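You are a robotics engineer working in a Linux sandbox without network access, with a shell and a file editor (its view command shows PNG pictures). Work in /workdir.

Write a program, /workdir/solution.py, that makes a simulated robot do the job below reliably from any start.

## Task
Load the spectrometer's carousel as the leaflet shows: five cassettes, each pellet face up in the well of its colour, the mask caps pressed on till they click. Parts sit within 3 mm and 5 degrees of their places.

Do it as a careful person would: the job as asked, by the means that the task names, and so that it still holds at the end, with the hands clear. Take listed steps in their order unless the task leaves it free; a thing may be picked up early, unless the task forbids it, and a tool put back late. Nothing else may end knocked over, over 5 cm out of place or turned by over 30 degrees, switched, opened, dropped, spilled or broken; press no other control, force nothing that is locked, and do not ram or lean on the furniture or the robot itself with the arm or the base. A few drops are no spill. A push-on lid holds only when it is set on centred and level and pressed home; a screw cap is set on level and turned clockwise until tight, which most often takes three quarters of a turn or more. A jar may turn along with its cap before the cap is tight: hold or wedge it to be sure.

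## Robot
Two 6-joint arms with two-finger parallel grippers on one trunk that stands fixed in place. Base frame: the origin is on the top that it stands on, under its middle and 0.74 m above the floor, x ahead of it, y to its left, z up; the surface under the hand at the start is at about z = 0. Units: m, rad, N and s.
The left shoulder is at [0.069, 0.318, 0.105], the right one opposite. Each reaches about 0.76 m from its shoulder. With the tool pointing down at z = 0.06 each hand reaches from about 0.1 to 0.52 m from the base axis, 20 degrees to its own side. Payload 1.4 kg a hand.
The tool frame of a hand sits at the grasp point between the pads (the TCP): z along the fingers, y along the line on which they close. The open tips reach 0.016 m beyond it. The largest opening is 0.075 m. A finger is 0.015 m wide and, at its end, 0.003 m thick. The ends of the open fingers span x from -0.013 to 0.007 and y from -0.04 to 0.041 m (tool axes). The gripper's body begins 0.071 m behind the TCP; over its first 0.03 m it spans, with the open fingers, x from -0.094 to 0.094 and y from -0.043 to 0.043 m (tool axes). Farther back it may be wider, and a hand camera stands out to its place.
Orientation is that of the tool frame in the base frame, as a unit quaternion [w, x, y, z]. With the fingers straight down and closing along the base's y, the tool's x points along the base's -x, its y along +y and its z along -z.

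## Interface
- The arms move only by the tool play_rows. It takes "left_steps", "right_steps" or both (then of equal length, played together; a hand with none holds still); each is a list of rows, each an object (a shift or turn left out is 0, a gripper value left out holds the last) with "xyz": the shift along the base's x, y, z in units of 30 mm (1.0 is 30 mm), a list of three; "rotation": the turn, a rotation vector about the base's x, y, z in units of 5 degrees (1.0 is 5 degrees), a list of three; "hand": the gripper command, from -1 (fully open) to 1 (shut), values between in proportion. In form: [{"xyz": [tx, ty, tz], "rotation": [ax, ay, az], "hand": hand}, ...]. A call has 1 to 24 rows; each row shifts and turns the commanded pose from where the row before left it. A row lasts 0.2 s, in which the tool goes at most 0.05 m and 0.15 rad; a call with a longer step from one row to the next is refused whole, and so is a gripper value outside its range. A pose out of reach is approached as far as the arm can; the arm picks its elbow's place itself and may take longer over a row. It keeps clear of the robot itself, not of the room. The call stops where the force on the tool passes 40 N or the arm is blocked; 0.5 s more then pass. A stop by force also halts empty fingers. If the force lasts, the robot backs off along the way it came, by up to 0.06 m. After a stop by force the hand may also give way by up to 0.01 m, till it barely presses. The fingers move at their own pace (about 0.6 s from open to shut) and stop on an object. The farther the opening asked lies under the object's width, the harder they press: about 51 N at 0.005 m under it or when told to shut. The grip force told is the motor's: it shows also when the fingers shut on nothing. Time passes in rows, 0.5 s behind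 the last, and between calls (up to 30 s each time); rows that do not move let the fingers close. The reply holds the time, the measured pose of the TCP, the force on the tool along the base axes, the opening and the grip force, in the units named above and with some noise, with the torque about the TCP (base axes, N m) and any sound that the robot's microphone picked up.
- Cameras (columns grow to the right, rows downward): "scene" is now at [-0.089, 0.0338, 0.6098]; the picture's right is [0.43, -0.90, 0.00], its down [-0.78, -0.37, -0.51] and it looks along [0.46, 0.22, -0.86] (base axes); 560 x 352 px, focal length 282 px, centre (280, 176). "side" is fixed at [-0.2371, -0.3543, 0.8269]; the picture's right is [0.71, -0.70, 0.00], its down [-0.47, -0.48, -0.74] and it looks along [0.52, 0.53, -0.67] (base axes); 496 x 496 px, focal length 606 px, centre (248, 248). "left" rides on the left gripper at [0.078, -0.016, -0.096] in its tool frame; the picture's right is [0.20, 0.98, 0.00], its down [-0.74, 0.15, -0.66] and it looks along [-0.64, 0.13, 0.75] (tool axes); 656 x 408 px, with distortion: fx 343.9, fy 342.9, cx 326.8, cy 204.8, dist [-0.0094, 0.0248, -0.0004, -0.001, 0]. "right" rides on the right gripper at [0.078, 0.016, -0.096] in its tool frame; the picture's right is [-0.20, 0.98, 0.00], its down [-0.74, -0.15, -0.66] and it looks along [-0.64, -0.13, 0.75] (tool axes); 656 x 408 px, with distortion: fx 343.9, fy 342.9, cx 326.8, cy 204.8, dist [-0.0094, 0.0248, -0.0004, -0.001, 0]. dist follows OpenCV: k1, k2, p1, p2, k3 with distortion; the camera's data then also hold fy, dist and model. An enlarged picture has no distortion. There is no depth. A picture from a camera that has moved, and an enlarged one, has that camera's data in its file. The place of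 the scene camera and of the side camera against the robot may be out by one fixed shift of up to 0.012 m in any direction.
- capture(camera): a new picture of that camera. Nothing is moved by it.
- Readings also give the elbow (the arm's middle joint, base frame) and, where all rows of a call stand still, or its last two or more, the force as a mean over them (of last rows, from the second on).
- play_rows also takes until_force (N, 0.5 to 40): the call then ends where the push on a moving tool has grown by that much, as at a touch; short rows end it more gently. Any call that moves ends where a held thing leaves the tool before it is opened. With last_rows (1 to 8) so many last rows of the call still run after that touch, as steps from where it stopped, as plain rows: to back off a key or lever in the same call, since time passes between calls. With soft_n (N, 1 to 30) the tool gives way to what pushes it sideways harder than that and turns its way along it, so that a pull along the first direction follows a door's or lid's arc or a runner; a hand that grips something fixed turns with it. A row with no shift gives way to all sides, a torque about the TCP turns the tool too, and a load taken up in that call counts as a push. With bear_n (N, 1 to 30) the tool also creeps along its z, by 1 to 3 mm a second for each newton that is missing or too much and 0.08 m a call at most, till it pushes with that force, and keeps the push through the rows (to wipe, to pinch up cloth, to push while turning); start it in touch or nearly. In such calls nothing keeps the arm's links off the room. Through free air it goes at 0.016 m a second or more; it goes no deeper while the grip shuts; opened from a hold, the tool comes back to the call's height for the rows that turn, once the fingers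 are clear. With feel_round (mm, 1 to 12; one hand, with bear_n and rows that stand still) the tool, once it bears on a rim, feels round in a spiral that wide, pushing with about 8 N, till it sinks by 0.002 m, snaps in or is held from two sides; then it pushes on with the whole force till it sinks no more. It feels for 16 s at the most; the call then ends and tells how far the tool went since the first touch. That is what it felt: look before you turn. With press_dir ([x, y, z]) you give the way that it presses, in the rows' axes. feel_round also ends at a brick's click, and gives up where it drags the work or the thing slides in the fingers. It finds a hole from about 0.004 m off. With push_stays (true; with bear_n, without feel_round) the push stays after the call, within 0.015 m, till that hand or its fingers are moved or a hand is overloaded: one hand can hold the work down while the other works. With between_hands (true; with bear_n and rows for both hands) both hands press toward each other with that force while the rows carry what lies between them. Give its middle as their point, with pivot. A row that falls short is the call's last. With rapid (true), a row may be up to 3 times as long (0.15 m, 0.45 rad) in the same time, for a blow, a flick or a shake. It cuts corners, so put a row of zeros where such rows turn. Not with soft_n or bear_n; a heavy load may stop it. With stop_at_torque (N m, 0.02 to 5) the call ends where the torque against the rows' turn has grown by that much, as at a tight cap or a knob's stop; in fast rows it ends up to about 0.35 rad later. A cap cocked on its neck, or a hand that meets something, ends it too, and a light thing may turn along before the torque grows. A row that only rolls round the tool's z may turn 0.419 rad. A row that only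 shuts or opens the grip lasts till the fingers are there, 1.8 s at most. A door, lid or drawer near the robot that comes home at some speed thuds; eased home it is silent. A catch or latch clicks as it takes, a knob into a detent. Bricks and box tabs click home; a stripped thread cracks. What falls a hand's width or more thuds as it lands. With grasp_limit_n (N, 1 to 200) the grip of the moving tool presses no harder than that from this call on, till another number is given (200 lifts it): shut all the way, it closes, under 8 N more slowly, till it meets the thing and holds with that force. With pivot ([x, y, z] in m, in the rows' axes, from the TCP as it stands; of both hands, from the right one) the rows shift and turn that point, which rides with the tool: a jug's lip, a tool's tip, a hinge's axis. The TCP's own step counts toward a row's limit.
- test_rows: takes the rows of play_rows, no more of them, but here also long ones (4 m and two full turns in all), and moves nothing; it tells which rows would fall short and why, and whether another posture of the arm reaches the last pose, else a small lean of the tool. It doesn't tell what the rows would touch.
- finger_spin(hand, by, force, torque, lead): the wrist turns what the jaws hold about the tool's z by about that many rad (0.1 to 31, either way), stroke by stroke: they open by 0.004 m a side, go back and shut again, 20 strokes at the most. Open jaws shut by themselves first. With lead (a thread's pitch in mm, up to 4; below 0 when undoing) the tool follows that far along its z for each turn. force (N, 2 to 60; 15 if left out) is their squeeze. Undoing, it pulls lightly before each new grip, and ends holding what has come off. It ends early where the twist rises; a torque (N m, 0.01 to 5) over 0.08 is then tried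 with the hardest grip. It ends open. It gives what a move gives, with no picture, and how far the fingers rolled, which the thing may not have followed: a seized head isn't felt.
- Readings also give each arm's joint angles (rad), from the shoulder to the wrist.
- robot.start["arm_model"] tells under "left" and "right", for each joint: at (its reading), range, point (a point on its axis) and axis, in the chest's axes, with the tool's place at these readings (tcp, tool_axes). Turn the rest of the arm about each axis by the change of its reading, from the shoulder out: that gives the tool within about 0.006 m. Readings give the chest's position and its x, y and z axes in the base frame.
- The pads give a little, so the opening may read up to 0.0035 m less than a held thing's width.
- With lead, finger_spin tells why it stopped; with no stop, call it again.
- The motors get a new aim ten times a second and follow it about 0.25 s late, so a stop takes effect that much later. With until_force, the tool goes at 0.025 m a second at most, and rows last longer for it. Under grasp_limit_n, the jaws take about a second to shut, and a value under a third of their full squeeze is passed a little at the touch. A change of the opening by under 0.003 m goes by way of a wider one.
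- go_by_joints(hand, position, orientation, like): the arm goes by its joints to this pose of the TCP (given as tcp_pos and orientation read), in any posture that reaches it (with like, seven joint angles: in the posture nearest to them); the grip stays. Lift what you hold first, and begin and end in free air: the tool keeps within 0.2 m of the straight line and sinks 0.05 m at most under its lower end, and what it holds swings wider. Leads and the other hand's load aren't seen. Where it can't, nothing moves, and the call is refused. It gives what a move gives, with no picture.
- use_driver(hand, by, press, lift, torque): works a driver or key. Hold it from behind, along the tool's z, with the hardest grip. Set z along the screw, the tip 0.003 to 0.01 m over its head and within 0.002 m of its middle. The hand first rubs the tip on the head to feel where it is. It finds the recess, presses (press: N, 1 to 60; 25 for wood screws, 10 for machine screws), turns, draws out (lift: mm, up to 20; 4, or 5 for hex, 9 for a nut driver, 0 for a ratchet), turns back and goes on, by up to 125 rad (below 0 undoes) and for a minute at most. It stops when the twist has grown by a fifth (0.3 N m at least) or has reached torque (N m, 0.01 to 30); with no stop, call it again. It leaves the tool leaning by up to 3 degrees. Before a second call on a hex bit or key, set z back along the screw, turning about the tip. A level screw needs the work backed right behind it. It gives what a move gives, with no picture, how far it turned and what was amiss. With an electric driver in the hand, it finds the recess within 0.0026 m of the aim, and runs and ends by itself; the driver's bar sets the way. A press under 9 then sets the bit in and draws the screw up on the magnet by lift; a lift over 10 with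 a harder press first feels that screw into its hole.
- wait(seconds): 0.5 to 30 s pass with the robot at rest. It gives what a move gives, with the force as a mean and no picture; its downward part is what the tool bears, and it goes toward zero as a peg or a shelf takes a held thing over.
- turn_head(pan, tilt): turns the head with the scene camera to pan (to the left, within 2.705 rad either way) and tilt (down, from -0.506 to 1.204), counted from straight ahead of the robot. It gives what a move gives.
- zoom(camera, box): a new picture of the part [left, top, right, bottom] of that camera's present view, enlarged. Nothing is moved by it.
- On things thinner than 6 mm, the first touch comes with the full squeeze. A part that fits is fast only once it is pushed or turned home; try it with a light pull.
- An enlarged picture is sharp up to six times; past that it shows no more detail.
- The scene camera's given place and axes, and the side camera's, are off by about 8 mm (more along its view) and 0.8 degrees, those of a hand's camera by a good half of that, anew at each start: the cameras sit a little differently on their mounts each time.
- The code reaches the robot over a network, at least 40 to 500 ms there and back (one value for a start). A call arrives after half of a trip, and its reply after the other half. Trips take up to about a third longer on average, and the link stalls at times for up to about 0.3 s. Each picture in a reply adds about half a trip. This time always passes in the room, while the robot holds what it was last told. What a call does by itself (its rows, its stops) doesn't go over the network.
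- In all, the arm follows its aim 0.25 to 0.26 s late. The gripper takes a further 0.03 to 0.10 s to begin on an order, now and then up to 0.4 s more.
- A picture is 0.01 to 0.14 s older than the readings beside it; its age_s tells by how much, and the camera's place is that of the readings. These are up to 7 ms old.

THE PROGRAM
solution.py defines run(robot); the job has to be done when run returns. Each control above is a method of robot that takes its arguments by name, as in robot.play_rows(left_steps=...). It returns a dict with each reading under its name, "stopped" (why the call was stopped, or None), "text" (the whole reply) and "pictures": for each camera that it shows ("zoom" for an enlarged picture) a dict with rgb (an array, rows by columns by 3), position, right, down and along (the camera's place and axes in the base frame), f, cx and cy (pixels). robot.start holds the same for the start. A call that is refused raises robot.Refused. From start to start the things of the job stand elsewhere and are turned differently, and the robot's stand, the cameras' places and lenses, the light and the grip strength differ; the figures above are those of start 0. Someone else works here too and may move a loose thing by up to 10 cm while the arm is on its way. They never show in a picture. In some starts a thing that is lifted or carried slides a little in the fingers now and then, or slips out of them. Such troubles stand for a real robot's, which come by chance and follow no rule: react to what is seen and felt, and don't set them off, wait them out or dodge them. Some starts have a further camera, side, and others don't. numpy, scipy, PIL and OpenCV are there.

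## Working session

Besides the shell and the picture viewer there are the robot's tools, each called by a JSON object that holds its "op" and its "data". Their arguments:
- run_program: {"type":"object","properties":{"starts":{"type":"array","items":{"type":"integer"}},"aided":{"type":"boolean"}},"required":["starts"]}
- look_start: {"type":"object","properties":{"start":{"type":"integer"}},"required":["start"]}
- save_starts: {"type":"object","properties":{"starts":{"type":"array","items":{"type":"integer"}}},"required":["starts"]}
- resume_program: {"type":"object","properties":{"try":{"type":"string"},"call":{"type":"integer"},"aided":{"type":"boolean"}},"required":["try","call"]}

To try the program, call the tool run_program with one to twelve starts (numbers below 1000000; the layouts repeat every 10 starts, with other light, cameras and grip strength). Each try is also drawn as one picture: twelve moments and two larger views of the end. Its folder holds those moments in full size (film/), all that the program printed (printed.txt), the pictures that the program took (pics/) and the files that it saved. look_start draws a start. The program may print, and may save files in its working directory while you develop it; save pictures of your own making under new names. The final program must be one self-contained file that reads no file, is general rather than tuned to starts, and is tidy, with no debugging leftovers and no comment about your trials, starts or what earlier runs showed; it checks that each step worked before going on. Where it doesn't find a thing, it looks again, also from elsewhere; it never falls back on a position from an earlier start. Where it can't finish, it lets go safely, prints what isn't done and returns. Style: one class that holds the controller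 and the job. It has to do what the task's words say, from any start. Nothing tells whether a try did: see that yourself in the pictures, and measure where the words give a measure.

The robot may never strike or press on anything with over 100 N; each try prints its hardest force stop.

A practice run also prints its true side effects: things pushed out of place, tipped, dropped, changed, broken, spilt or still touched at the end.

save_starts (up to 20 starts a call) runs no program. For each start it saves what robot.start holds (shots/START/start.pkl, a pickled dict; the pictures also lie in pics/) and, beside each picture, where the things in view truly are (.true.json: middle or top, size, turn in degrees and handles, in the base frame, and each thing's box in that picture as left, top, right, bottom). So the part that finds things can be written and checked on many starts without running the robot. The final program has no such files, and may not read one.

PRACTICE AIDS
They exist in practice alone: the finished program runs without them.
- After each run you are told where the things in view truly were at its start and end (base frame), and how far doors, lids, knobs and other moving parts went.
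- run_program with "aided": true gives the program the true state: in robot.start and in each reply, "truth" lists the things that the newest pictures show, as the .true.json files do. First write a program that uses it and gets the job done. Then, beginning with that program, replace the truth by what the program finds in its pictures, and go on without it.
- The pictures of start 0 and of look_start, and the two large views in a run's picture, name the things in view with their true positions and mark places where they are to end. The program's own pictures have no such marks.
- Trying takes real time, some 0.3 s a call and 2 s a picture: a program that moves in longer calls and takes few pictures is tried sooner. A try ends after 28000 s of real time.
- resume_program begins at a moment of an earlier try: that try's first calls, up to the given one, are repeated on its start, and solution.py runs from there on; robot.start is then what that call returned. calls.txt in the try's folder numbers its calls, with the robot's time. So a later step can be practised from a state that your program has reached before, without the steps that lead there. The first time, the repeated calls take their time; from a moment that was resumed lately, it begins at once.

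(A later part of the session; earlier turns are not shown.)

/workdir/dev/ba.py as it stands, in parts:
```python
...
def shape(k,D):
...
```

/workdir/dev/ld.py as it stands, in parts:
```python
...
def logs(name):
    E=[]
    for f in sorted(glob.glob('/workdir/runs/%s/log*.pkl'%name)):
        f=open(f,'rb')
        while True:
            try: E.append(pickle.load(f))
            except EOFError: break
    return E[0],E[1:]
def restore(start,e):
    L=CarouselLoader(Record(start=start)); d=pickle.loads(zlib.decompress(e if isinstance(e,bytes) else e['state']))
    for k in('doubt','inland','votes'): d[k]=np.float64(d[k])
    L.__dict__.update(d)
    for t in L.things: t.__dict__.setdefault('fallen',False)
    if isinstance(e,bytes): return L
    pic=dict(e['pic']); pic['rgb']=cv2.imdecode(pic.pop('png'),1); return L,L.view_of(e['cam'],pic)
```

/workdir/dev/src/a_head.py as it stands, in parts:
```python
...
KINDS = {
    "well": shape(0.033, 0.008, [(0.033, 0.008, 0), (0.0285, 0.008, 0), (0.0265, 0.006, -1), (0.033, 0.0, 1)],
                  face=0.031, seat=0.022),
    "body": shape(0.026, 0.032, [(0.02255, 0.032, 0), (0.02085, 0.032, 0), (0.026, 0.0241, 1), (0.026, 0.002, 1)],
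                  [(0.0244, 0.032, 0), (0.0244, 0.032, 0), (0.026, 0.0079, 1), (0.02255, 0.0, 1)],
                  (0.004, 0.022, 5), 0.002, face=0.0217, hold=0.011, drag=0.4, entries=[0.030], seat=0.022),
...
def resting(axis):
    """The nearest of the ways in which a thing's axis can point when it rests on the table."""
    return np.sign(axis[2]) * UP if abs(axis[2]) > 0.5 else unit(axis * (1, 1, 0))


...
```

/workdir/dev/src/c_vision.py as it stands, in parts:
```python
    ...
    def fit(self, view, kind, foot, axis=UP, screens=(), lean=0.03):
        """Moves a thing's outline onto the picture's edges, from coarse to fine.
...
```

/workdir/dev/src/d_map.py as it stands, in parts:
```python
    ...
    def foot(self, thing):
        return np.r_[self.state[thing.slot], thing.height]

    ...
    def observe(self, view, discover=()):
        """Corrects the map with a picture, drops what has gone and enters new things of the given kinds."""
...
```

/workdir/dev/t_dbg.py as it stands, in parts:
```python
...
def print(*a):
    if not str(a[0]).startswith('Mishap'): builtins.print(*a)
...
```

```bash
cd /workdir/dev; cat src/g_skill.py src/h_job.py src/z_run.py
```

```text
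    # ---------------------------------------------------------------- handling the parts

    def lookouts(self, stance, thing, floor):
        """Postures above a stance from which the hand's camera sees a thing, the best first."""
        arm, cylinders = stance.arm, self.obstacles()
        above = self.ascent(arm, stance.joints, floor)[-1]
        place, axes = self.pose(arm, above)
        aside = unit(np.cross(UP, axes[:, 2] - axes[:, 0]))
        shifts = np.array([ahead * np.cross(aside, UP) + side * aside + up * UP for up in (0, 0.04)
                           for ahead in (0, -0.03, 0.03, -0.06, 0.06) for side in (0, -0.035, 0.035)])
        postures = self.solve(arm, place + shifts, np.tile(axes, (len(shifts), 1, 1)))
        opening = self.reading[arm + "_opening"] if self.held[arm] else stance.opening
        costs = self.risks(arm, postures, opening, cylinders) + 25 * norm(shifts)
        others = [self.cylinder(other) for other in self.things if other is not thing]
        for k in np.flatnonzero(np.isfinite(costs)):
            view = self.preview(arm, postures[k])
            self.cover_fingers(view, opening)
            points, _, _, shown = self.outline(view, thing.kind, self.foot(thing), thing.axis)
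            shown &= ~self.shadowed(view, points, self.screens(view) + others)
            costs[k] += 20 * max(0, 0.7 - shown.mean()) ** 2 + 2 * (1 - shown.mean()) - 3 * unit(view.eye - self.top(thing))[2]
            if self.gaps(arm, np.linspace(postures[k], above, 4), opening, cylinders)[0].min() < 0.003:
                costs[k] = np.inf
        found = []
        while len(found) < 3 and np.isfinite(costs.min()):
            found.append(postures[costs.argmin()])
            costs[norm(shifts - shifts[costs.argmin()]) < 0.045] = np.inf
        return found or [above]

    def hover(self, stance, thing, floor=CRUISE, discover=()):
        """Goes above a stance and looks for a thing, from up to three sides; returns the last view."""
        arm, expected = stance.arm, self.foot(thing)
        for lookout in self.lookouts(stance, thing, floor):
            self.travel(arm, lookout, None if self.held[arm] else stance.opening, [stance.joints])
            self.check_hold(arm)
            view = self.look(arm, discover, focus=expected)
            if thing in view.seen or thing not in self.things:
                break
        return view

    def lower(self, arm, goal, height):
        """Goes over a posture, then straight down to a height above it."""
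        start = max(height, self.pose(arm)[0][2] - self.pose(arm, goal)[0][2])
        heights = height + (start - height) * np.linspace(1, 0, 4 + int((start - height) / 0.008)) ** 1.5
        path = self.uncramped(arm, self.raised(arm, goal, heights[::-1]))[::-1]
        self.follow(arm, [*self.eased([self.joints(arm), path[0]]), *path[1:]])

    def sight(self, plan):
        """Hovers over the part of a plan and finds it afresh; returns how far its place was off."""
        part = plan.hold.part
        expected, axis = self.ground(part), part.axis
        view = self.hover(plan, part, max(CRUISE, self.cylinder(part)[4] + 0.019), ORDER)
        if part not in view.seen:
            self.lose(part)
            raise RuntimeError(f"a {part.kind} isn't where it was")
        fit = part.fallen and self.refit(view, part.fit, part.fit.screens)
        if fit and fit.axis @ part.axis < 0:
            self.set_down(part, self.top(part), 0.003, -part.axis)
        if part.axis @ axis < 0.99:
            raise RuntimeError(f"a {part.kind} lies otherwise than it seemed")
        return self.ground(part) - expected

    def pick(self, grasp):
        arm, hold, part = grasp.arm, grasp.hold, grasp.hold.part
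        self.sight(grasp)
        form, ground, axes = KINDS[part.kind], self.ground(part), self.pose(arm, grasp.joints)[1]
        middle, point = self.foot(part) + form.height / 2 * part.axis, hold.foot + form.height / 2 * hold.axis
        goal, cylinders = self.solve(arm, middle - axes @ point, axes), self.around(part)
        if self.risks(arm, goal[None], grasp.opening, cylinders)[0] > grasp.cost + 3:
            raise RuntimeError(f"a {part.kind} needs another grasp")
        height = self.headroom(arm, goal, self.cylinder(part)[4] + 0.004)
        self.lower(arm, goal, height)
        place, axes = self.pose(arm, self.raised(arm, goal, height)[0])
        self.settle(arm, point, place + axes @ point, 0.2 * (grasp.opening - 2 * form.radius))
        self.lower(arm, goal, 0)
        self.settle(arm, point, middle, (0.0016, 0.0016, 0.001))
        place, axes = self.pose(arm)
        if abs(place + axes @ point - middle)[2] > 0.003 + 0.001 * part.failures:
            raise RuntimeError(f"the hand doesn't come to rest at a {part.kind}")
        if abs(self.grip(arm, 0) + 0.0013 - 2 * form.radius) > 0.003:
            self.grip(arm, grasp.opening)
            self.set_down(part, self.foot(part), 0.01, part.axis)
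            raise RuntimeError(f"the fingers missed a {part.kind}")
        place, axes = self.pose(arm)
        axis = unit(part.axis @ axes * (1, 0, 1))
        self.held[arm] = held_as(part, (middle - place) @ axes * (1, 0, 1) - form.height / 2 * axis, axis, hold.aside)
        self.forget(part)
        away = sum((unit(ground - (x, y, ground[2])) for x, y, radius, low, top in cylinders
                    if np.hypot(*(ground[:2] - (x, y))) < radius + form.radius + 0.003
                    and low < 0.03 and top > ground[2] + 0.005), np.zeros(3))
        beside = self.solve(arm, place + 0.005 * unit(away) + 0.0005 * UP, axes)
        if away.any() and np.isfinite(beside).all():
            self.follow(arm, np.linspace(self.joints(arm), beside, 3)[1:])
        self.rise(arm, max(CRUISE, ground[2] + 0.04))
        self.check_hold(arm)

    def check_hold(self, arm):
        if self.held[arm] and self.reading[arm + "_opening"] < 0.008:
            raise RuntimeError(f"a {self.held[arm].part.kind} slipped out of the fingers")

    def drag(self, plan):
        arm, part = plan.arm, plan.hold.part
        shift = self.sight(plan)
        place, axes = self.pose(arm, plan.joints)
        path = self.solve(arm, place + shift + np.linspace(0, 1, 9)[:, None] * plan.stroke, np.tile(axes, (9, 1, 1)))
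        if not np.isfinite(path).all():
            raise RuntimeError(f"a {part.kind} needs another stroke")
        self.lower(arm, path[0], 0.01)
        place, axes = self.pose(arm, self.raised(arm, path[0], 0.01)[0])
        self.settle(arm, PAD, place + axes @ PAD, 0.002)
        self.set_down(part, self.foot(part) + 0.6 * plan.stroke, 0.012, part.axis)
        self.follow(arm, [*self.raised(arm, path[0], [0.006, 0.003]), *path], push=-KINDS[part.kind].drag * UP)
        self.rise(arm)

    def measure_hold(self, view):
        """Finds in a picture how the part lies in the fingers."""
        arm = view.camera
        hold, (place, axes) = self.held[arm], self.pose(arm)
        form, (foot, axis) = KINDS[hold.part.kind], self.held_pose(arm)
        fit = self.fit(view, hold.part.kind, foot, axis, lean=0.06)
        if not fit or fit.quality < 0.5:
            raise RuntimeError(f"the {hold.part.kind} in the fingers isn't recognised")
        miss = fit.top - foot - form.height * axis
        slid = norm(np.cross(miss, unit(fit.top - view.eye))) > 0.0022
        top = fit.top - fit.spread @ np.linalg.solve(np.eye(3) * (0.004 if slid else 0.0008) ** 2 + fit.spread, miss)
        axis = unit(fit.axis @ axes * (1, 0, 1))
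        self.held[arm] = held_as(hold.part, (top - place) @ axes - form.height * axis, axis)

    def release(self, stance, foot, spread, floor=CRUISE, axis=UP):
        """Opens the fingers round a part that comes to rest at a place and lifts the hand off it."""
        arm, part = stance.arm, stance.hold.part
        self.send(arm, [self.joints(arm)])
        self.grip(arm, stance.opening)
        self.held[arm] = None
        self.set_down(part, foot, spread, axis)
        self.rise(arm, floor)

    def set_aside(self, arm):
        stance = self.plan_aside(arm)
        if not stance:
            raise RuntimeError("there is no free place on the table")
        self.shunned.append((arm, stance.joints))
        self.travel(arm, self.ascent(arm, stance.joints)[-1], onward=[stance.joints])
        self.check_hold(arm)
        self.look(arm, ORDER, focus=stance.spot)
        if self.gaps(arm, stance.joints[None], stance.opening, self.obstacles())[0] < 0.0005:
            raise RuntimeError("a place on the table is no longer free")
        self.lower(arm, stance.joints, 0.002)
        self.follow(arm, [stance.joints], push=-0.5 * UP)
        self.check_hold(arm)
        part = stance.hold.part
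        ground = np.r_[self.cylinder(part, self.held_pose(arm))[:2], 0]
        self.release(stance, self.foot_over(part.kind, ground, stance.axis), 0.004 + 0.015 * stance.fall, axis=stance.axis)
        self.shunned.pop()
        self.look(arm)

    def insert(self, arm, well):
        part = self.held[arm].part
        form, stance = KINDS[part.kind], self.placing(self.held[arm], well)
        below = (well.stack or [well])[-1]
        floor = max(self.top(below)[2] + 0.024, CRUISE)
        view = self.hover(stance, below, floor)
        self.measure_hold(view)
        if below not in view.seen and part.failures < 2:
            raise RuntimeError(f"the {below.kind} of the {well.colour} well isn't seen")
        hold = self.held[arm]
        stance = self.placing(hold, well)
        if not stance:
            raise RuntimeError(f"the {part.kind} lies awkwardly in the fingers")
        seat = np.r_[self.foot(below if part.kind != "cap" else well.stack[0])[:2], form.seat]
        aim = seat + (0, 0.0015, -0.0015)[part.failures % 3] * unit((view.eye - seat) * (1, 1, 0)) * part.jammed
        axes = self.pose(arm, stance.joints)[1]
        goal = self.solve(arm, aim - axes @ hold.foot, axes)
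        for entry in form.entries:
            self.enter(arm, goal, aim, entry - form.seat)
        self.seat(arm, goal, aim)
        part.well = well
        well.stack.append(part)
        floor = max(floor, form.seat + form.height + 0.012)
        self.release(stance, seat, 0.004, floor)
        self.check_seat(stance, well, floor)

    def enter(self, arm, goal, seat, height):
        """Aims the held part at a guide whose mouth is at a height above its seat, and starts it in."""
        point, reach = self.held[arm].foot, self.polar(arm, seat)[1] - 0.02
        mouth = self.raised(arm, goal, height - 0.001)[0]
        self.lower(arm, mouth - 0.005 / reach * SHOULDER, 0)
        ahead = self.settle(arm, point, seat + (height - 0.001) * UP, 0.0005, ahead=0.005 / reach)
        ahead += min(0.004, height - 0.001) / reach
        self.follow(arm, self.joints(arm) + np.linspace(0.25, 1, 4)[:, None] * ahead * SHOULDER)

    def seat(self, arm, goal, seat):
        """Lowers the held part onto its seat; a cap is pressed until it clicks."""
        kind, self.snapped = self.held[arm].part.kind, False
        height = self.held_pose(arm)[0][2] - seat[2]
        if height > 0.003:
            self.follow(arm, self.raised(arm, goal, np.linspace(height, 0, 2 + int(height / 0.004))[1:]))
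        for force in (4, 10, 16, 24) if kind == "cap" else (1,):
            self.follow(arm, [self.joints(arm)], push=-force * UP)
            if self.snapped and force > 4:
                break
        self.check_hold(arm)
        slack = max(0.0035, 0.4 * (KINDS[kind].entries[-1] - seat[2]))
        if self.held_pose(arm)[0][2] > seat[2] + slack and not self.snapped:
            self.held[arm].part.jammed = True
            raise RuntimeError(f"the {kind} didn't go in")

    def check_seat(self, stance, well, floor):
        """Looks whether the part that was put in last sits centred and level; if not, it is loose again."""
        part = well.stack[-1]
        seat = self.foot(well.stack[1] if part.kind == "pellet" else well)
        view = self.look(stance.arm)
        if part not in view.seen:
            view = self.hover(stance, part, floor)
        if part in view.seen:
            fit = self.fit(view, part.kind, part.fit.foot, part.fit.axis, view.screens, lean=0.2) or part.fit
            if norm((self.foot(part) - seat)[:2]) < 0.0028 and norm(fit.axis[:2]) < (0.06 if part.kind == "pellet" else 0.15):
                return
        part.well = None
        well.stack.pop()
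        raise RuntimeError(f"the {part.kind} in the {well.colour} well doesn't sit right")

    # ---------------------------------------------------------------- the job

    def missing(self):
        """The kinds of which fewer than five are known."""
        known = [thing.kind for thing in self.things] + [hold.part.kind for hold in self.held.values() if hold]
        return [kind for kind in ("cap", "support", "body", "pellet", "well") if known.count(kind) < 5]

    def park(self, swing):
        for arm in SIDE:
            self.travel(arm, FOLDED + SWING * SIDE[arm] * swing, alone=True)

    def survey(self):
        """Folds both arms aside, another way each time, and looks over the whole table with the scene camera."""
        self.surveys += 1
        self.park((1.7, 1.1, 0.1)[self.surveys % 3])
        size = np.array(self.robot.start["pictures"]["scene"]["rgb"].shape[1::-1])
        half = size / 2 * min(1, self.robot.start["pictures"]["scene"]["f"] / 620)
        middle = np.r_[size / 2 - half, size / 2 + half]
        low = np.r_[size[0] / 2 - 1.3 * half[0], size[1] - 2.6 * half[1], size[0] / 2 + 1.3 * half[0], size[1]]
        tiles = [(pan, 1.17, middle) for pan in (0.55, -0.55)] + [(pan, 0.76, middle) for pan in (-1.2, -0.6, 0, 0.6, 1.2)]
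        tiles += [(1.6, 1.17, middle), (1.4, 1.2, low), (-1.4, 1.2, low), (-1.6, 1.17, middle)]
        for pan, tilt, box in tiles:
            self.reading = self.robot.turn_head(pan=pan, tilt=tilt)
            self.look("scene", ("cap", "support", "body", "pellet", "well"),
                      [int(edge) for edge in np.clip(box, 0, np.tile(size, 2))])
        if self.loose("well"):
            self.reading = self.robot.turn_head(pan=float(np.arctan2(*self.carousel()[1::-1])), tilt=0.95)

    def viewpoints(self, arm, bearings, reaches, headings):
        """The postures above the table, at all these combinations, that are clear of everything."""
        bearing, reach, heading = (grid.ravel() for grid in np.meshgrid(bearings, reaches, headings, indexing="ij"))
        places = self.base(arm) + reach[:, None] * turn(2, bearing)[..., 0] + 0.135 * UP
        joints = self.solve(arm, places, attitude(bearing + heading, np.interp(reach, (0.3, 0.5), (0.05, 0.3))))
        joints = joints[np.isfinite(joints).all(-1)]
        if len(joints):
            known, unknown, _ = self.gaps(arm, joints, WIDEST, self.obstacles())
            joints = joints[(known > 0.015) & (unknown > 0.015)]
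        return joints

    def calibrate(self, arm):
        """Shows a hand's camera the known things from several postures, which tells the arm's errors."""
        if arm in self.calibrated:
            return
        bearing, reach = self.polar(arm, self.carousel())
        reaches, views = min(reach, 0.44) * np.array([1, 0.85, 0.7, 0.55]), []
        postures = [FOLDED + SWING * bearing]
        for swing, heading in ((0, 0), (-0.25, 0.9), (0.25, -0.9)):
            postures += list(self.viewpoints(arm, bearing + swing, reaches, heading)[:1])
        for posture in postures:
            self.travel(arm, posture, WIDEST)
            views.append(self.look(arm, self.missing()))
        self.find_fingertips(views)
        self.calibrated.append(arm)

    def explore(self):
        """Looks with a hand's camera at the part of the table where most is still in doubt."""
        self.searches += 1
        if self.searches % 6 == 0:
            self.tumbled.update(kind for kind in ORDER if kind in self.missing() and self.searches > 6)
            return self.survey()
        table = np.zeros(self.bare.shape, np.uint8)
        cv2.fillConvexPoly(table, cv2.convexHull(cv2.findNonZero(np.uint8(self.bare))), 1)
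        doubt = self.doubt * table * (self.in_reach(GROUND) & ~self.taken())
        cells = np.argsort(-doubt, axis=None)[:1500]
        points, doubt, plans = GROUND.reshape(-1, 3)[cells] + 0.01 * UP, doubt.ravel()[cells], []
        for arm in SIDE:
            screens = [cylinder for cylinder in self.obstacles() if cylinder[4] > 0.015]
            for joints in self.viewpoints(arm, np.arange(-2.4, 2.5, 0.3), (0.17, 0.3, 0.45), (0, -0.9, 0.9, -1.6, 1.6)):
                view = self.preview(arm, joints)
                pixels, depth = self.project(view, points)
                shown = (depth > 0.05) & (norm(points - view.eye) < 0.45) & self.open_at(view, pixels, 30)
                shown &= (pixels[:, 1] < 0.45 * view.size[1]) | (abs(pixels[:, 0] / view.size[0] - 0.5) > 0.35)
                gain = doubt[shown][~self.shadowed(view, points[shown], screens)].sum()
                gain *= (1 if arm in self.calibrated else 0.3) / (4 + norm(joints - self.joints(arm)))
                shunned = any(other == arm and norm(joints - posture) < 0.1 for other, posture in self.shunned)
                plans.append(Record(arm=arm, joints=joints, cost=-gain * (not shunned)))
        plan = cheapest(plans)
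        self.shunned.append((plan.arm, plan.joints))
        self.calibrate(plan.arm)
        self.travel(plan.arm, plan.joints, WIDEST)
        self.look(plan.arm, self.missing())

    def next_wells(self):
        """The kind of part that is due, and the wells that lack it, the far ones first."""
        wells = sorted(self.loose("well"), key=lambda well: -self.polar(self.main_arm(), self.foot(well))[1])
        stage = min(len(well.stack) for well in wells)
        return (ORDER[stage], [well for well in wells if len(well.stack) == stage]) if stage < len(ORDER) else (None, [])

    def fetch(self, kind, wells):
        """Takes up a part that is due, or makes one easier to take."""
        main = self.main_arm()
        parts = sorted(self.loose(kind), key=lambda part: part.failures + self.polar(main, self.foot(part))[1])
        parts = [part for part in parts if self.ground(part)[2] > 0.005] or parts
        pairs = [(part, well) for well in wells for part in parts if part.colour in ("plain", well.colour)]
        if not pairs:
            return self.explore()
        for self.least_elbow, self.guard_margin in ((STEADY_ELBOW, self.guard_margin), (LOWER[2], 0.0)):
            plan = any_plan(self.plan(part, well) for part, well in pairs[:5])
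            if plan := plan or any_plan(self.plan_clearing(part) for part, _ in pairs[:5]):
                break
        else:
            for part in [part for other in ORDER for part in self.loose(other) if part.score < 2 or other == kind]:
                self.lose(part)
            raise RuntimeError(f"no hand can get at a {kind}")
        if plan.arm not in self.calibrated:
            return self.calibrate(plan.arm)
        try:
            (self.pick if plan.stroke is None else self.drag)(plan)
        except RuntimeError:
            self.shunned.append((plan.arm, plan.joints))
            plan.hold.part.failures += 1
            self.guard_margin += 0.003
            raise
        self.guard_margin = 0.0

    def deliver(self, arm, kind, wells):
        """Puts the held part in its well, or on the table where it has to be gripped anew."""
        hold = self.held[arm]
        wells = [well for well in wells if hold.part.kind == kind and hold.part.colour in ("plain", well.colour)]
        well = not hold.aside and next((well for well in wells if self.placing(hold, well)), None)
        if not well:
            return self.set_aside(arm)
        try:
            self.insert(arm, well)
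        except RuntimeError:
            hold.part.failures += 1
            if self.held[arm]:
                self.held[arm].aside = hold.part.failures % 3 == 0
            raise

    def recover(self):
        """Lifts both hands clear after a mishap and notes what has left the fingers."""
        for arm in SIDE:
            if self.held[arm] and self.reading[arm + "_opening"] < 0.008:
                self.suspect(self.pose(arm)[0])
                self.tumbled.add(self.held[arm].part.kind)
                self.held[arm] = None
            self.rise(arm, 0.09 if self.on_carousel(self.pose(arm)[0]) else CRUISE)

    def drop_stray_wells(self):
        """Drops from the map what was taken for a well but doesn't lie on a circle with the others."""
        wells = self.loose("well")
        feet = np.array([self.foot(well) for well in wells]).reshape(-1, 3)
        chords = 2 * PITCH_RADIUS * np.sin(np.radians([36, 72]))
        partners = (abs(norm(feet[:, None] - feet)[..., None] - chords) < 0.015).any(-1).sum(-1)
        for well, count in zip(wells, partners):
            if count < partners.max() - 1 and not well.stack:
                self.lose(well)

    def advance(self):
        """Does the next thing that the job needs."""
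        arm = next((arm for arm in SIDE if self.held[arm]), None)
        self.drop_stray_wells()
        if not self.loose("well"):
            self.survey()
        elif self.main_arm() not in self.calibrated:
            self.calibrate(self.main_arm())
        elif "well" in self.missing() or (self.missing() and self.searches < self.search_until and not arm):
            self.explore()
        elif arm:
            self.deliver(arm, *self.next_wells())
        else:
            self.fetch(*self.next_wells())

    def loaded(self):
        return sum(len(well.stack) for well in self.loose("well"))

    def attempt(self, action, *arguments):
        """Runs an action; after a mishap it lifts the hands clear. Tells whether it went through."""
        try:
            action(*arguments)
            return True
        except (RuntimeError, self.robot.Refused) as error:
            print(f"Mishap: {error}")
            if action != self.recover:
                self.attempt(self.recover)
            return False

    def begin(self):
        self.view_of("scene", self.robot.start["pictures"]["scene"])
        for arm in SIDE:
            self.take_up(arm)
        for arm in SIDE:
            self.follow(arm, self.eased([self.joints(arm), FOLDED + SWING * self.joints(arm)[0]]))

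    def finish(self):
        """Sets down what is still held, takes the hands away and tells what is left undone."""
        for arm in SIDE:
            for _ in range(3):
                if self.held[arm]:
                    self.attempt(self.set_aside, arm)
        self.attempt(self.park, 1.1)
        stacks = {well.colour: well.stack for well in self.loose("well")}
        for colour in TONES:
            lacking = ORDER[len(stacks.get(colour, ())):]
            if lacking:
                print(f"Not done: the {colour} well lacks its {', '.join(lacking)}.")

    def load(self):
        self.attempt(self.begin)
        best = idle = 0
        while best < len(TONES) * len(ORDER) and idle < PATIENCE:
            self.attempt(self.advance)
            best, idle = (self.loaded(), 0) if self.loaded() > best else (best, idle + 1)
        self.finish()


def run(robot):
    CarouselLoader(robot).load()
```

```bash
cd /workdir/dev; cat t_dbg.py t_h2.py t_p.py build.sh ld.py tv.py crop.py ud.py; ls ../runs | tail -20
```

```text
import pickle,time,traceback,zlib
np.set_printoptions(precision=1,suppress=True,linewidth=200)
class Spy:
    def __init__(s,robot,L): s.r=robot; s.L=L; s.start=robot.start; s.Refused=robot.Refused; s.n=0; s.calls=[]; s.truth=robot.start.get('truth') or []
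    def __getattr__(s,name):
        f=getattr(s.r,name)
        def g(**k):
            s.n+=1; r=f(**k)
            if r.get('truth') and name!='test_rows': s.truth=r['truth']
            if 'pictures' in r and r['pictures']: s.pic=r['pictures']
            if name=='play_rows' and (r['stopped'] or 'heard' in r['text'] and 'snap' not in r['text']): s.L.say('   !! %s | %s'%(r['stopped'],[l for l in r['text'].split('\n') if 'heard' in l]),True)
            if name=='play_rows': s.calls.append((s.n,s.L.tag,len(list(k.values())[0]),{a:b for a,b in r.items() if a not in('pictures','text','truth')}))
            return r
        return g
class Debug(CarouselLoader):
    def __init__(s,robot):
        s.tag=''; s.t0=time.time(); s.out=open('trace.txt','w'); s.logf=open('log.pkl','wb'); s.views=0; s.depth=0
        pickle.dump(robot.start,s.logf); super().__init__(Spy(robot,s))
    def say(s,t,loud=False):
        t='[%d v%d] %s'%(s.robot.n,s.views,t); s.out.write(t+'\n'); s.out.flush()
        if loud: print(t[:170])
    def snap(s):
        d={k:v for k,v in s.__dict__.items() if k not in('robot','out','logf','last_view','reading')}
        for k in('doubt','inland','votes'): d[k]=np.float16(d[k])
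        d['last_view']={k:v and Record(joints=getattr(v,'joints',None)) for k,v in s.last_view.items()}
        d['reading']={k:v for k,v in s.reading.items() if k not in('pictures','truth','arm_model')}
        return zlib.compress(pickle.dumps(d),1)
    def picture(s,camera,box=None):
        st=s.snap(); v=super().picture(camera,box); pic=dict(s.robot.pic['zoom' if box else camera]); pic['png']=cv2.imencode('.png',pic.pop('rgb'))[1]
        pickle.dump(dict(cam=camera,tag=s.tag,pic=pic,state=st,truth=s.robot.truth,call=s.robot.n),s.logf); s.logf.flush(); s.views+=1
        if s.views%50==0: s.logf=open('log%d.pkl'%(s.views//50),'wb')
        return v
    def name(s,t): return '%s%s%s'%('' if t.colour=='plain' else t.colour+' ',t.kind,s.foot(t)[:2]*1e3)+('~%s'%t.axis if t.axis[2]<.5 else '')
    def look(s,camera,discover=(),box=None,focus=None):
        before=list(s.things); v=super().look(camera,discover,box,focus)
        s.say('  look %s seen %d new %s lost %s missing %s'%(camera,len(v.seen),[s.name(t) for t in s.things if t not in before] if camera!='scene' else '',[s.name(t) for t in before if t not in s.things],s.missing()))
        return v
    def near(s,p,kind):
        T=[t for t in s.robot.truth if kind in t['name'].replace('pellet support','support')]
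        if not T: return ''
        t=min(T,key=lambda t:norm(np.array(t['centre'])-p)); return 'truth%s tilt %s'%(np.array(t['centre'])*1e3,t['tilt']) if norm(np.array(t['centre'])-p)<.05 else ''
    def desc(s,p):
        pl,ax=s.pose(p.arm,p.joints); return '%s %s cost %.1f lean %.2f open %.0f q %s'%(p.arm,s.name(p.hold.part),p.cost,np.arccos(-ax[2,2]),p.opening*1e3,np.degrees(p.joints).round())
    def pick(s,p):
        s.tag='pick'; s.say('PICK %s%s'%(s.desc(p),(' ASIDE' if p.hold.aside else '')+(' axis %s'%p.hold.part.axis if p.hold.part.axis[2]<.5 else ''))); super().pick(p); h=s.held[p.arm]
        s.say('  held w %.1f foot err %s'%(s.reading[p.arm+'_opening']*1e3,(h.foot-p.hold.foot)*1e3))
    def drag(s,p):
        s.tag='drag'; s.say('DRAG %s stroke %s %s'%(s.desc(p),p.stroke*1e3,s.near(s.top(p.hold.part),p.hold.part.kind))); super().drag(p); s.say('  dragged '+s.near(s.top(p.hold.part),p.hold.part.kind))
    def sight(s,p):
        d=super().sight(p); s.say('  sight %s q %.2f %s'%(d*1e3,p.hold.part.fit.quality,s.near(s.top(p.hold.part),p.hold.part.kind))); return d
    def settle(s,arm,point,target,tol,ahead=0.0):
        def err(a): pl,ax=s.pose(arm,s.joints(arm)+a*SHOULDER); return (pl+ax@point-target)*1e3
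        n=s.robot.n; e=err(ahead); a=super().settle(arm,point,target,tol,ahead); s.say('  settle %s -> %s in %d'%(e,err(a),s.robot.n-n)); return a
    def measure_hold(s,view):
        h=s.held[view.camera]; f,a=h.foot.copy(),h.axis.copy(); super().measure_hold(view); h=s.held[view.camera]; p,ax=s.held_pose(view.camera)
        s.say('  hold dfoot %s daxis %s at %s %s'%((h.foot-f)*1e3,np.degrees(h.axis-a),(p+ax*KINDS[h.part.kind].height/2)*1e3,s.near(p,h.part.kind)))
    def insert(s,arm,well):
        s.tag='insert'; s.say('INSERT %s %s'%(s.held[arm].part.kind,s.name(well))); super().insert(arm,well)
    def enter(s,arm,goal,seat,height):
        super().enter(arm,goal,seat,height); s.say('  entered %s (mouth %.0f)'%((s.held_pose(arm)[0]-seat)*1e3,height*1e3))
    def seat(s,arm,goal,seat):
        try: super().seat(arm,goal,seat)
        finally: s.say('  seated %s snap %s F %s %s'%((s.held_pose(arm)[0]-seat)*1e3,s.snapped,s.reading[arm+'_ft_force'],s.near(seat+UP*.01,s.held[arm].part.kind)))
    def check_seat(s,stance,well,floor):
        part=well.stack[-1]
        try: super().check_seat(stance,well,floor)
        finally: s.say('  check off %s lean %s q %.2f %s'%((s.foot(part)-s.foot(well))[:2]*1e3,np.degrees(part.fit.axis[:2]),part.fit.quality,s.near(s.top(part),part.kind)))
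    def set_aside(s,arm): s.tag='aside'; s.say('ASIDE'); super().set_aside(arm)
    def plan_aside(s,arm):
        t=time.time(); p=super().plan_aside(arm); s.say('  spot %s'%(p and '%s axis %s fall %.2f lean %.2f'%(p.spot*1e3,p.axis,p.fall,np.arccos(-s.pose(arm,p.joints)[1][2,2])))+' %.1fs'%(time.time()-t)); return p
    def explore(s): s.tag='explore'; s.say('EXPLORE %s'%s.missing()); super().explore()
    def calibrate(s,arm):
        if arm in s.calibrated: return
        s.tag='cal'; s.say('CALIBRATE '+arm); super().calibrate(arm); e=s.state[BLOCK[arm]]; s.say('  base %s off %s mount %s'%(e[SHIFT]*1e3,np.degrees(e[OFFSET]),e[MOUNT_SHIFT]*1e3))
    def recover(s): s.say('RECOVER '+traceback.format_exc().strip().split('\n')[-1][:200]); super().recover()
    def lookouts(s,st,thing,floor):
        t=time.time(); r=super().lookouts(st,thing,floor); p=s.pose(st.arm,st.joints)[0]; s.say('  lookouts %s %.1fs'%([(s.pose(st.arm,j)[0]-p)*1e3 for j in r],time.time()-t)); return r
import builtins
def print(*a):
    if not str(a[0]).startswith('Mishap'): builtins.print(*a)
def run(robot):
    L=Debug(robot)
    try: L.load()
    except Exception: L.say(traceback.format_exc()); print(traceback.format_exc()[-600:])
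    L.say('END stacks %s real %.0f sim %.0f'%([len(w.stack) for w in L.loose('well')],time.time()-L.t0,L.reading['clock']),True)
    pickle.dump(L.robot.calls,open('calls.pkl','wb')); pickle.dump(L.snap(),open('end.pkl','wb'))

class Tumbler(Debug):
    want=0
    def landings(s,hold):
        found=CarouselLoader.landings(hold)
        return sorted(found,key=lambda l:(abs(l.turns-s.want),l.fall)) if s.want else found
    def plan_landing(s,arm,landing,spot,cost):
        if s.want==2 and landing.turns!=2: return None
        return super().plan_landing(arm,landing,spot,cost)
def ready(L):
    L.attempt(L.begin)
    for _ in range(20):
        if L.loose('well') and L.main_arm() in L.calibrated and not L.missing(): break
        L.attempt(L.advance)
def tr(L,k,kind): 
    t=[t for t in L.robot.truth if t['name'].endswith(kind)]
    return ' '.join('%s tilt %s'%(np.array(x['centre'])*1e3,x['tilt']) for x in t if x['tilt']>3 or norm((np.array(x['centre'])-k)[:2])<.03)
def tumble(L,kind,turns):
    arm=L.main_arm(); parts=[p for p in L.loose(kind) if p.axis[2]>.5]
    if kind=='cap':
        c=[t for t in L.robot.start['truth'] if t['name'].endswith('cap')]
        if c: parts.sort(key=lambda p:norm(L.foot(p)-c[0]['centre']))
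    else: parts.sort(key=lambda p:abs(L.polar(arm,L.foot(p))[1]-.35))
    for part in parts:
        g=cheapest(L.grasps(arm,part,L.ground(part),part.axis,L.around(part),[0.8,0.9,-0.6]))
        if g and g.cost<7: break
    else: L.say('no part',True); return None
    for L.want in range(1,turns+1):
        for _ in range(3):
            if L.want==2:
                if part not in L.things: break
                G=[g for g in L.grasps(arm,part,L.ground(part),part.axis,L.around(part)) if L.landings(g.hold)[0].turns==2]
                g=min(G,key=lambda g:g.cost-12*2,default=None)
                if not g: L.say('no grasp to invert',True); break
            if L.attempt(L.pick,g): break
        for _ in range(3):
            if L.held[arm]: L.attempt(L.set_aside,arm)
        L.look(arm); L.say('TUMBLED %s step %d: map %s in %s truth %s'%(kind,L.want,L.name(part),part in L.things,tr(L,L.ground(part),kind)),True)
    L.want=0
    for p in np.linspace(0,1,2):
        J=L.viewpoints(arm,L.polar(arm,L.ground(part))[0]+(p-.5)*.3,L.polar(arm,L.ground(part))[1]-np.array([.02,.05,.08]),(p-.5)*1.2)
        if len(J): L.attempt(L.travel,arm,J[0],WIDEST); L.look(arm)
    return part
def right(L,kind,part):
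    place=L.ground(part); L.doubt[:]=np.minimum(L.doubt,.02); L.lose(part); L.tumbled.add(kind); old=list(L.loose(kind))
    for t in old: t.failures=50
    for _ in range(14):
        new=[t for t in L.loose(kind) if t not in old]; arm=next((a for a in SIDE if L.held[a]),None)
        if arm: L.held[arm].aside=True; L.attempt(L.set_aside,arm); place=L.pose(arm)[0]
        elif not new: L.attempt(L.explore)
        elif all(t.axis[2]>.5 for t in new) and L.tag!='explore': break
        else: L.attempt(L.fetch,kind,[w for w in L.loose('well') if new[0].colour in('plain',w.colour)])
    L.say('RIGHTED %s: %s truth %s'%(kind,[L.name(t) for t in L.loose(kind) if t not in old],tr(L,place,kind)),True)
def run(robot):
    L=Tumbler(robot)
    try:
        global START
        START={195:0,239:1}.get(round(robot.start['truth'][0]['centre'][0]*1e3),2+(robot.start['truth'][0]['centre'][0]>.3)); ready(L)
        for kind,turns in PLAN(L):
            part=tumble(L,kind,turns)
            if part and RIGHT: right(L,kind,part)
    except Exception: L.say(traceback.format_exc()); print(traceback.format_exc()[-600:])
    pickle.dump(L.robot.calls,open('calls.pkl','wb'))
RIGHT=True
PLAN=lambda L:{0:[('cap',2),('body',1)],1:[('pellet',2),('support',1)],2:[('body',2),('cap',1)],3:[('support',2),('pellet',2)]}[START]
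#!/bin/sh
# build.sh [tail.py]: assembles solution.py; with a tail, a practice version
cd /workdir/dev; cat src/*.py "$@" > ../solution.py; python3 -m py_compile ../solution.py && wc -l ../solution.py; rm -rf ../__pycache__
import pickle,glob,json,time,sys,os
sys.path.insert(0,'/workdir/dev')
exec(compile(''.join(open(f).read() for f in sorted(glob.glob('/workdir/dev/src/*.py'))),'/workdir/solution.py','exec'))
from plot import grid
np.set_printoptions(precision=1,suppress=True,linewidth=200)
def load(name):
    D=pickle.load(open(glob.glob('/workdir/runs/%s/log.pkl'%name)[0],'rb'))
    for e in D['log']: e['pic']['rgb']=cv2.imdecode(e['pic'].pop('png'),1)
    return D
def draw(L,view,fits,k=1,lab=None):
    im=cv2.resize(view.rgb[:,:,::-1].copy(),None,fx=k,fy=k)
    im[cv2.resize(cv2.morphologyEx(view.covered,cv2.MORPH_GRADIENT,np.ones((2,2))),None,fx=k,fy=k)>0]=(0,255,0)
    for f in fits:
        _,px,_,sh=L.outline(view,f.kind,f.foot,f.axis); col={'well':(255,255,0),'body':(255,255,255),'support':(0,255,0),'pellet':(255,0,255),'cap':(0,0,255)}[f.kind]
        for p in px[sh]: cv2.circle(im,tuple(np.int32((p+.5)*k)),0 if k<2 else 1,col,-1)
        cv2.putText(im,'%s%d'%(f.kind[0],f.quality*100) if lab is None else lab(f),tuple(np.int32(L.project(view,f.top)[0]*k)),0,.45,col,1)
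    return im
import zlib
def logs(name):
    E=[]
    for f in sorted(glob.glob('/workdir/runs/%s/log*.pkl'%name)):
        f=open(f,'rb')
        while True:
            try: E.append(pickle.load(f))
            except EOFError: break
    return E[0],E[1:]
def restore(start,e):
    L=CarouselLoader(Record(start=start)); d=pickle.loads(zlib.decompress(e if isinstance(e,bytes) else e['state']))
    for k in('doubt','inland','votes'): d[k]=np.float64(d[k])
    L.__dict__.update(d)
    for t in L.things: t.__dict__.setdefault('fallen',False)
    if isinstance(e,bytes): return L
    pic=dict(e['pic']); pic['rgb']=cv2.imdecode(pic.pop('png'),1); return L,L.view_of(e['cam'],pic)
"""tv.py run view... [-k kind] [-d]: replays views (numbered from 1 as in trace.txt)"""
from ld import *
a=sys.argv[1:]; kinds=a[a.index('-k')+1].split(',') if '-k' in a else []
start,E=logs(a[0]); ims=[]
for i in [int(x) for x in a[1:] if x.isdigit()]:
    L,v=restore(start,E[i-1]); things=list(L.things); L.observe(v,L.missing() or ORDER if '-d' in a else ()); F=[Record(kind=x.kind,foot=L.foot(x),top=L.top(x),axis=x.axis,quality=x.fit.quality) for x in v.seen]
    for x in things:
        if x.kind in kinds and x not in v.seen:
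            pts,_,_,sh=L.outline(v,x.kind,L.foot(x),x.axis); scr=v.screens+[L.cylinder(o) for o in things if o is not x]; share=np.mean(sh&~L.shadowed(v,pts,scr))
            if sh.mean()>.1:
                f=L.fit(v,x.kind,L.foot(x),x.axis,scr); print(i,x.kind,x.colour,L.foot(x)*1e3,'shown %.2f share %.2f'%(sh.mean(),share),f and ('q %.2f'%f.quality,L.colour_of(v,f,scr,x.colour),(f.top-L.top(x))*1e3,'s %.1f'%L.correct(v,L.top(x),f.top,f.spread,x.slot,True)))
    if v.camera in SIDE and L.held[v.camera]:
        f=L.fit(v,L.held[v.camera].part.kind,*L.held_pose(v.camera),lean=.06); F+=[f] if f else []
    im=draw(L,v,F); cv2.putText(im,str(i),(5,20),0,.7,(0,255,255),2); ims.append(im)
cv2.imwrite('/tmp/a.png',grid(ims,min(3,len(ims))))
"""crop.py run:view:name ... : enlarged crops round fallen things, with fits"""
from ld import *
ims=[]; cache={}
for a in sys.argv[1:]:
    run,ks,name=a.split(':')
    if run not in cache: cache[run]=logs(run)
    start,E=cache[run]
    for k in map(int,ks.split(',')):
        e=E[k-1]; L,v=restore(start,e); T=[t for t in e['truth'] if t['name'].endswith(name)]
        M=[t for t in L.things if t.kind==name and t.axis[2]<.5]; eye=v.eye; fits={}; m0=L.match
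        def m(view,x):
            f,s=m0(view,x)
            if f: fits[id(x)]=L.outline(view,x.kind,f.foot,f.axis)
            return f,s
        L.match=m; L.observe(v)
        T=[t for t in T if t['tilt']>20]
        c=np.array(T[0]['centre']) if T else L.ground(M[0])+.015*UP if M else None
        if c is None: continue
        p,d=L.project(v,c); h=v.focal[0]*.045/d; K=160/h; A=np.float32([[K,0,160-K*p[0]],[0,K,160-K*p[1]]]); im=cv2.warpAffine(v.rgb[:,:,::-1].copy(),A,(320,320),flags=cv2.INTER_CUBIC); s=''
        for t in v.seen:
            if t.kind==name and norm((L.ground(t)-c)[:2])<.04:
                _,px,_,sh=fits[id(t)]; s='q%.2f'%t.fit.quality
                for q in px[sh]: cv2.circle(im,tuple(np.int32(np.round((q-p)*K+160))),1,(0,0,255),-1)
        cv2.putText(im,'%d %s %s'%(k,T[0]['tilt'] if T else '',s),(3,15),0,.5,(0,255,255),1); ims.append(im)
cv2.imwrite('/tmp/a.png',grid(ims,min(5,len(ims))))
"""ud.py kind run...: evidence for both ends at each sighting of a thing near the hand"""
from ld import *
kind=sys.argv[1]
for run in sys.argv[2:]:
    start,E=logs(run); out=[]
    for k,e in enumerate(E):
        if e['cam']=='scene' or e['tag'] not in('pick','aside'): continue
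        d=pickle.loads(zlib.decompress(e['state'])); 
        if not any(t.kind==kind and t.well is None for t in d['things']): continue
        L,v=restore(start,e); T=[t for t in L.loose(kind) if abs(t.axis[2])>.5 and norm((L.foot(t)-L.pose(v.camera)[0])[:2])<.07]
        if not T: continue
        L.observe(v)
        for t in T:
            if t in v.seen:
                m=(t.fit.foot+t.fit.top)/2; h=KINDS[kind].height/2; F=[L.fit(v,kind,m-h*a,a,t.fit.screens) for a in(UP,-UP)]
                if all(F): out.append('%s%d/%d(%+.0f/%+.0f)'%('' if t.axis[2]>0 else 'INV',F[0].evidence,F[1].evidence,*[1e3*((f.top+f.foot)[2]/2-h) for f in F]))
    print(run,' '.join(out))
025_start36
026_start10
026_start11
026_start12
026_start13
026_start14
026_start15
026_start16
026_start17
026_start18
026_start19
027_start19
028_start10
028_start19
029_start10
029_start19
030_start10
030_start14
030_start15
030_start19
```

```bash
cd /workdir/dev; export OMP_NUM_THREADS=1 OPENBLAS_NUM_THREADS=1; grep -n "TUMBLED\|RIGHTED\|PICK\|ASIDE\|RECOVER\|new \['" ../runs/030_start15/trace.txt | cut -c1-220 | tail -32; echo; grep -n "TUMBLED\|RIGHTED\|PICK\|ASIDE\|RECOVER\|326" ../runs/030_start14/trace.txt | cut -c1-220 | head -30
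```

```text
18:[45 v15] PICK right body[289.6 -18.5] cost 5.4 lean 0.80 open 66 q [ 67.  25. 102.  61.  44.  96.]
25:[57 v16] ASIDE
30:[68 v19] TUMBLED body step 1: map body[ 308.4 -358.8]~[-0.1 -1.   0. ] in True truth [ 298. -376.   26.] tilt 90
31:[68 v19] PICK right body[ 308.4 -358.8]~[-0.1 -1.   0. ] cost 26.2 lean 0.60 open 66 q [ 11.  15. 123.  59.  30. -65.] axis [-0.1 -1.   0. ]
38:[77 v20] ASIDE
43:[88 v23] TUMBLED body step 2: map body[ 325.9 -327.4]~[-0. -0. -1.] in True truth [ 316. -330.   16.] tilt 180
47:[98 v26]   look right seen 13 new ['body[ 325.9 -327.4]~[-0. -0. -1.]'] lost [] missing []
48:[98 v26] PICK right body[ 325.9 -327.4]~[-0. -0. -1.] cost 17.5 lean 0.80 open 66 q [ -7. -30. 160.   6.  -1.  -2.] ASIDE axis [-0. -0. -1.]
55:[107 v27] ASIDE
59:[117 v29] PICK right body[ 310.  -389.2]~[ 0.1  1.  -0. ] cost 6.4 lean 0.60 open 66 q [ 11.  16. 121.  60.  30. -65.] ASIDE axis [ 0.1  1.  -0. ]
66:[125 v30] ASIDE
70:[135 v32] RIGHTED body: ['body[ 325.9 -317.8]'] truth [ 317. -320.   16.] tilt 0
71:[135 v32] PICK right cap[ 642.6 -307.6] cost 0.9 lean 0.80 open 69 q [ -7.  45.  73.  23. -26. -29.]
78:[145 v33] ASIDE
83:[156 v36] TUMBLED cap step 1: map cap[ 296.  -396.9]~[-0.3 -1.   0. ] in True truth [ 283. -415.   27.] tilt 90
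86:[164 v38]   look right seen 12 new ['cap[ 287.4 -426.4]~[0.3 1.  0. ]'] lost [] missing []
87:[164 v38] PICK right cap[ 287.4 -426.4]~[0.3 1.  0. ] cost 6.9 lean 0.50 open 69 q [ -1.  11. 123.  59.  26. -69.] ASIDE axis [0.3 1.  0. ]
94:[173 v39] ASIDE
98:[183 v41] RIGHTED cap: ['cap[ 309.4 -488.6]'] truth [ 300. -491.   15.] tilt 180

18:[45 v15] PICK left support[431.6 516.6] cost 0.7 lean 0.80 open 53 q [ 32.   6. 128.  -1.   1.  -3.]
25:[53 v16] ASIDE
30:[64 v19] TUMBLED support step 1: map support[320.8 364.3]~[-0.2  1.   0. ] in True truth [310. 383.  19.] tilt 89
31:[64 v19] PICK left support[320.8 364.3]~[-0.2  1.   0. ] cost 27.4 lean 0.40 open 53 q [ -3.  10. 124.  53. -21.  67.] axis [-0.2  1.   0. ]
38:[72 v20] ASIDE
43:[83 v23] TUMBLED support step 2: map support[368.4 442.9]~[-0. -0. -1.] in True truth [360. 440.  20.] tilt 180
48:[93 v26] PICK left support[367.6 443. ]~[-0. -0. -1.] cost 16.1 lean 1.00 open 53 q [ 32. -19. 158. -17.  14.   6.] ASIDE axis [-0. -0. -1.]
55:[101 v27] ASIDE
59:[111 v29] PICK left support[430.4 488. ]~[ 0.3 -1.  -0. ] cost 6.1 lean 0.90 open 53 q [  8.  31.  94.  56. -51. -96.] ASIDE axis [ 0.3 -1.  -0. ]
66:[120 v30] ASIDE
68:[123 v31]   look left seen 3 new ['support[326.3 402.5]'] lost [] missing []
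69:[123 v31] RECOVER RuntimeError: a place on the table is no longer free
70:[124 v31] ASIDE
74:[133 v33] RIGHTED support: ['support[326.7 402.4]', 'support[246.3 498.9]'] truth [240. 496.  20.] tilt 0
75:[133 v33] PICK left red pellet[ 76.  -48.9] cost 4.4 lean 0.80 open 45 q [-73.  29.  97.  69.  45. 111.]
82:[145 v34] ASIDE
87:[156 v37] TUMBLED pellet step 1: map red pellet[249.7 -70.5] in True truth [244. -72.   6.] tilt 0
90:[157 v38] TUMBLED pellet step 2: map red pellet[249.7 -70.5] in True truth [244. -72.   6.] tilt 0
99:[173 v43] PICK left red pellet[249.9 -70. ]~[-0. -0. -1.] cost 17.9 lean 0.60 open 45 q [-47.  52.  64.  79.  32. -60.] ASIDE axis [-0. -0. -1.]
102:[177 v44] RECOVER RuntimeError: a pellet lies otherwise than it seemed
103:[178 v44] RIGHTED pellet: ['red pellet[249.5 -70.3]'] truth [244. -72.   6.] tilt 0
```

```bash
cd /workdir/dev; export OMP_NUM_THREADS=1 OPENBLAS_NUM_THREADS=1; python3 crop.py 030_start15:37,38,39,40,41:cap 030_start10:22,23,24,25,26:cap
```

```text
(no output)
```

View /tmp/a.png

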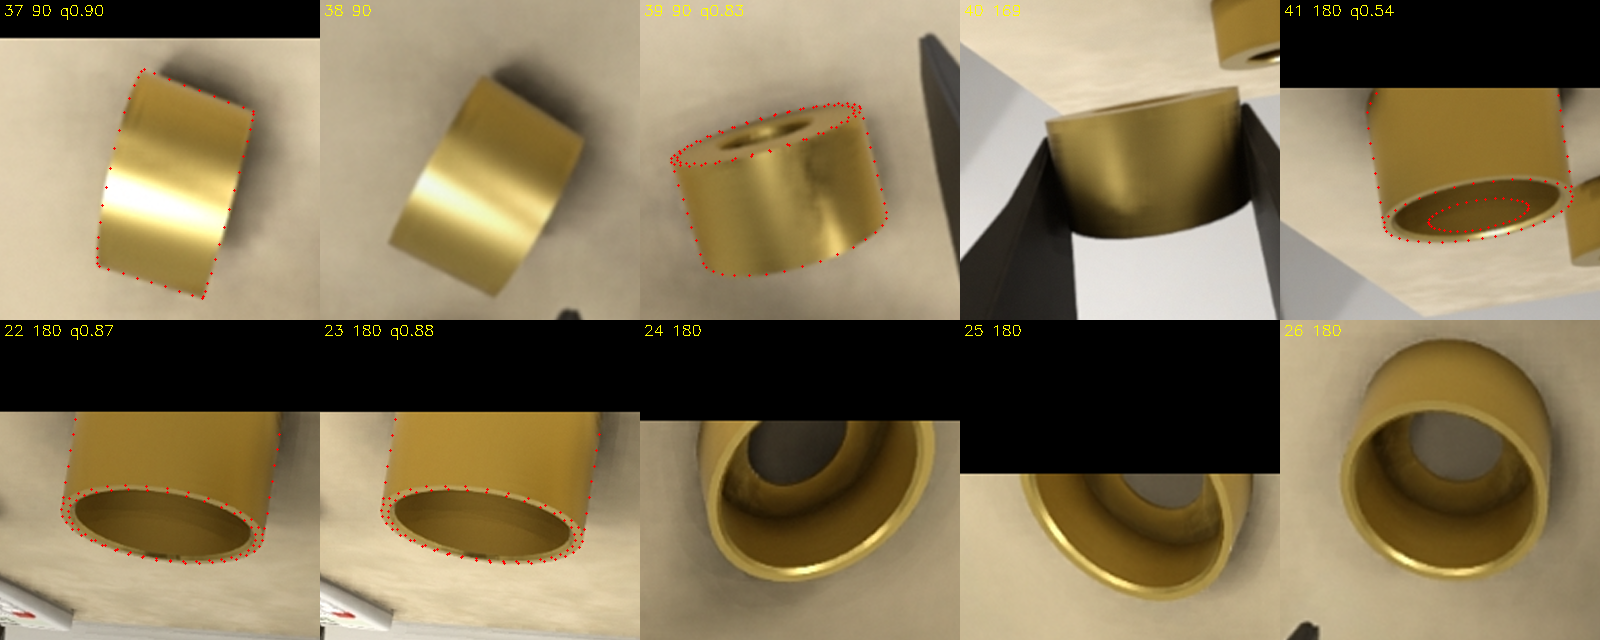

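```bash
cd /workdir/dev; export OMP_NUM_THREADS=1 OPENBLAS_NUM_THREADS=1; cat > /tmp/r.py <<'E'
from ld import *
C={}
for run,ks in (('030_start10',(22,23,26,27)),('030_start15',(37,39,41))):
    start,E=logs(run)
    for k in ks:
        L,v=restore(start,E[k-1]); L.observe(v,['cap']); T=[t for t in v.seen if t.kind=='cap' and (t.axis[2]<.5 or k==41 and abs(L.foot(t)[1]+.488)<.01)]
        if not T: print(run,k,'none'); continue
        f=T[0].fit; m=(f.top+f.foot)/2; a=resting(f.axis); out=[]
        for r in (.0255,.0248,.0242,.0236,.023):
            KINDS['cap']=shape(0.0273, 0.0306, [(0.0273, 0.0306, 0), (0.0146, 0.0306, 0), (0.0273, 0.0008, 1)],[(0.0273, 0.0306, 0), (r, 0.0306, 0), (0.0273, 0.0, 1)],(0.003, 0.028, 7), face=0.021, hold=0.012, drag=2.0, entries=[0.067, 0.054], seat=0.046)
            F=[L.fit(v,'cap',m-.0153*w,w) for w in (a,-a)]; out.append('%.1f: %s'%(r*1e3,'/'.join('%d'%x.evidence if x else '-' for x in F)))
        print(run,k,a,' | '.join(out))
E
PYTHONPATH=. python3 /tmp/r.py; python3 tv.py 030_start14 31 -d
```

```text
Traceback (most recent call last):
  File "/tmp/r.py", line 1, in <module>
    from ld import *
  File "/workdir/dev/ld.py", line 3, in <module>
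    exec(compile(''.join(open(f).read() for f in sorted(glob.glob('/workdir/dev/src/*.py'))),'/workdir/solution.py','exec'))
    ~~~~^^^^^^^^^^^^^^^^^^^^^^^^^^^^^^^^^^^^^^^^^^^^^^^^^^^^^^^^^^^^^^^^^^^^^^^^^^^^^^^^^^^^^^^^^^^^^^^^^^^^^^^^^^^^^^^^^^^^
  File "/workdir/solution.py", line 10, in <module>
    import cv2
ModuleNotFoundError: No module named 'cv2'
```

```bash
cd /workdir/dev; export OMP_NUM_THREADS=1 OPENBLAS_NUM_THREADS=1; echo $PYTHONPATH; cp /tmp/r.py r1.py; python3 r1.py
```

```text
030_start10 22 [-0. -0. -1.] 25.5: 65/10 | 24.8: 59/10 | 24.2: 35/10 | 23.6: 11/10 | 23.0: 25/10
030_start10 23 [-0. -0. -1.] 25.5: 66/16 | 24.8: 65/16 | 24.2: 37/16 | 23.6: 19/16 | 23.0: 17/16
030_start10 26 [-0. -0. -1.] 25.5: 37/-7 | 24.8: 63/-7 | 24.2: 59/-7 | 23.6: 51/-7 | 23.0: 47/-7
030_start10 27 [-0. -0. -1.] 25.5: 58/6 | 24.8: 54/6 | 24.2: 30/6 | 23.6: 20/6 | 23.0: 26/6
030_start15 37 [-0.3 -1.  -0. ] 25.5: 36/30 | 24.8: 36/30 | 24.2: 36/30 | 23.6: 36/30 | 23.0: 36/30
030_start15 39 [ 0.3  1.  -0. ] 25.5: 69/41 | 24.8: 61/41 | 24.2: 53/41 | 23.6: 45/41 | 23.0: 35/41
030_start15 41 [0. 0. 1.] 25.5: 5/31 | 24.8: 5/49 | 24.2: 5/57 | 23.6: 5/43 | 23.0: 5/29
```

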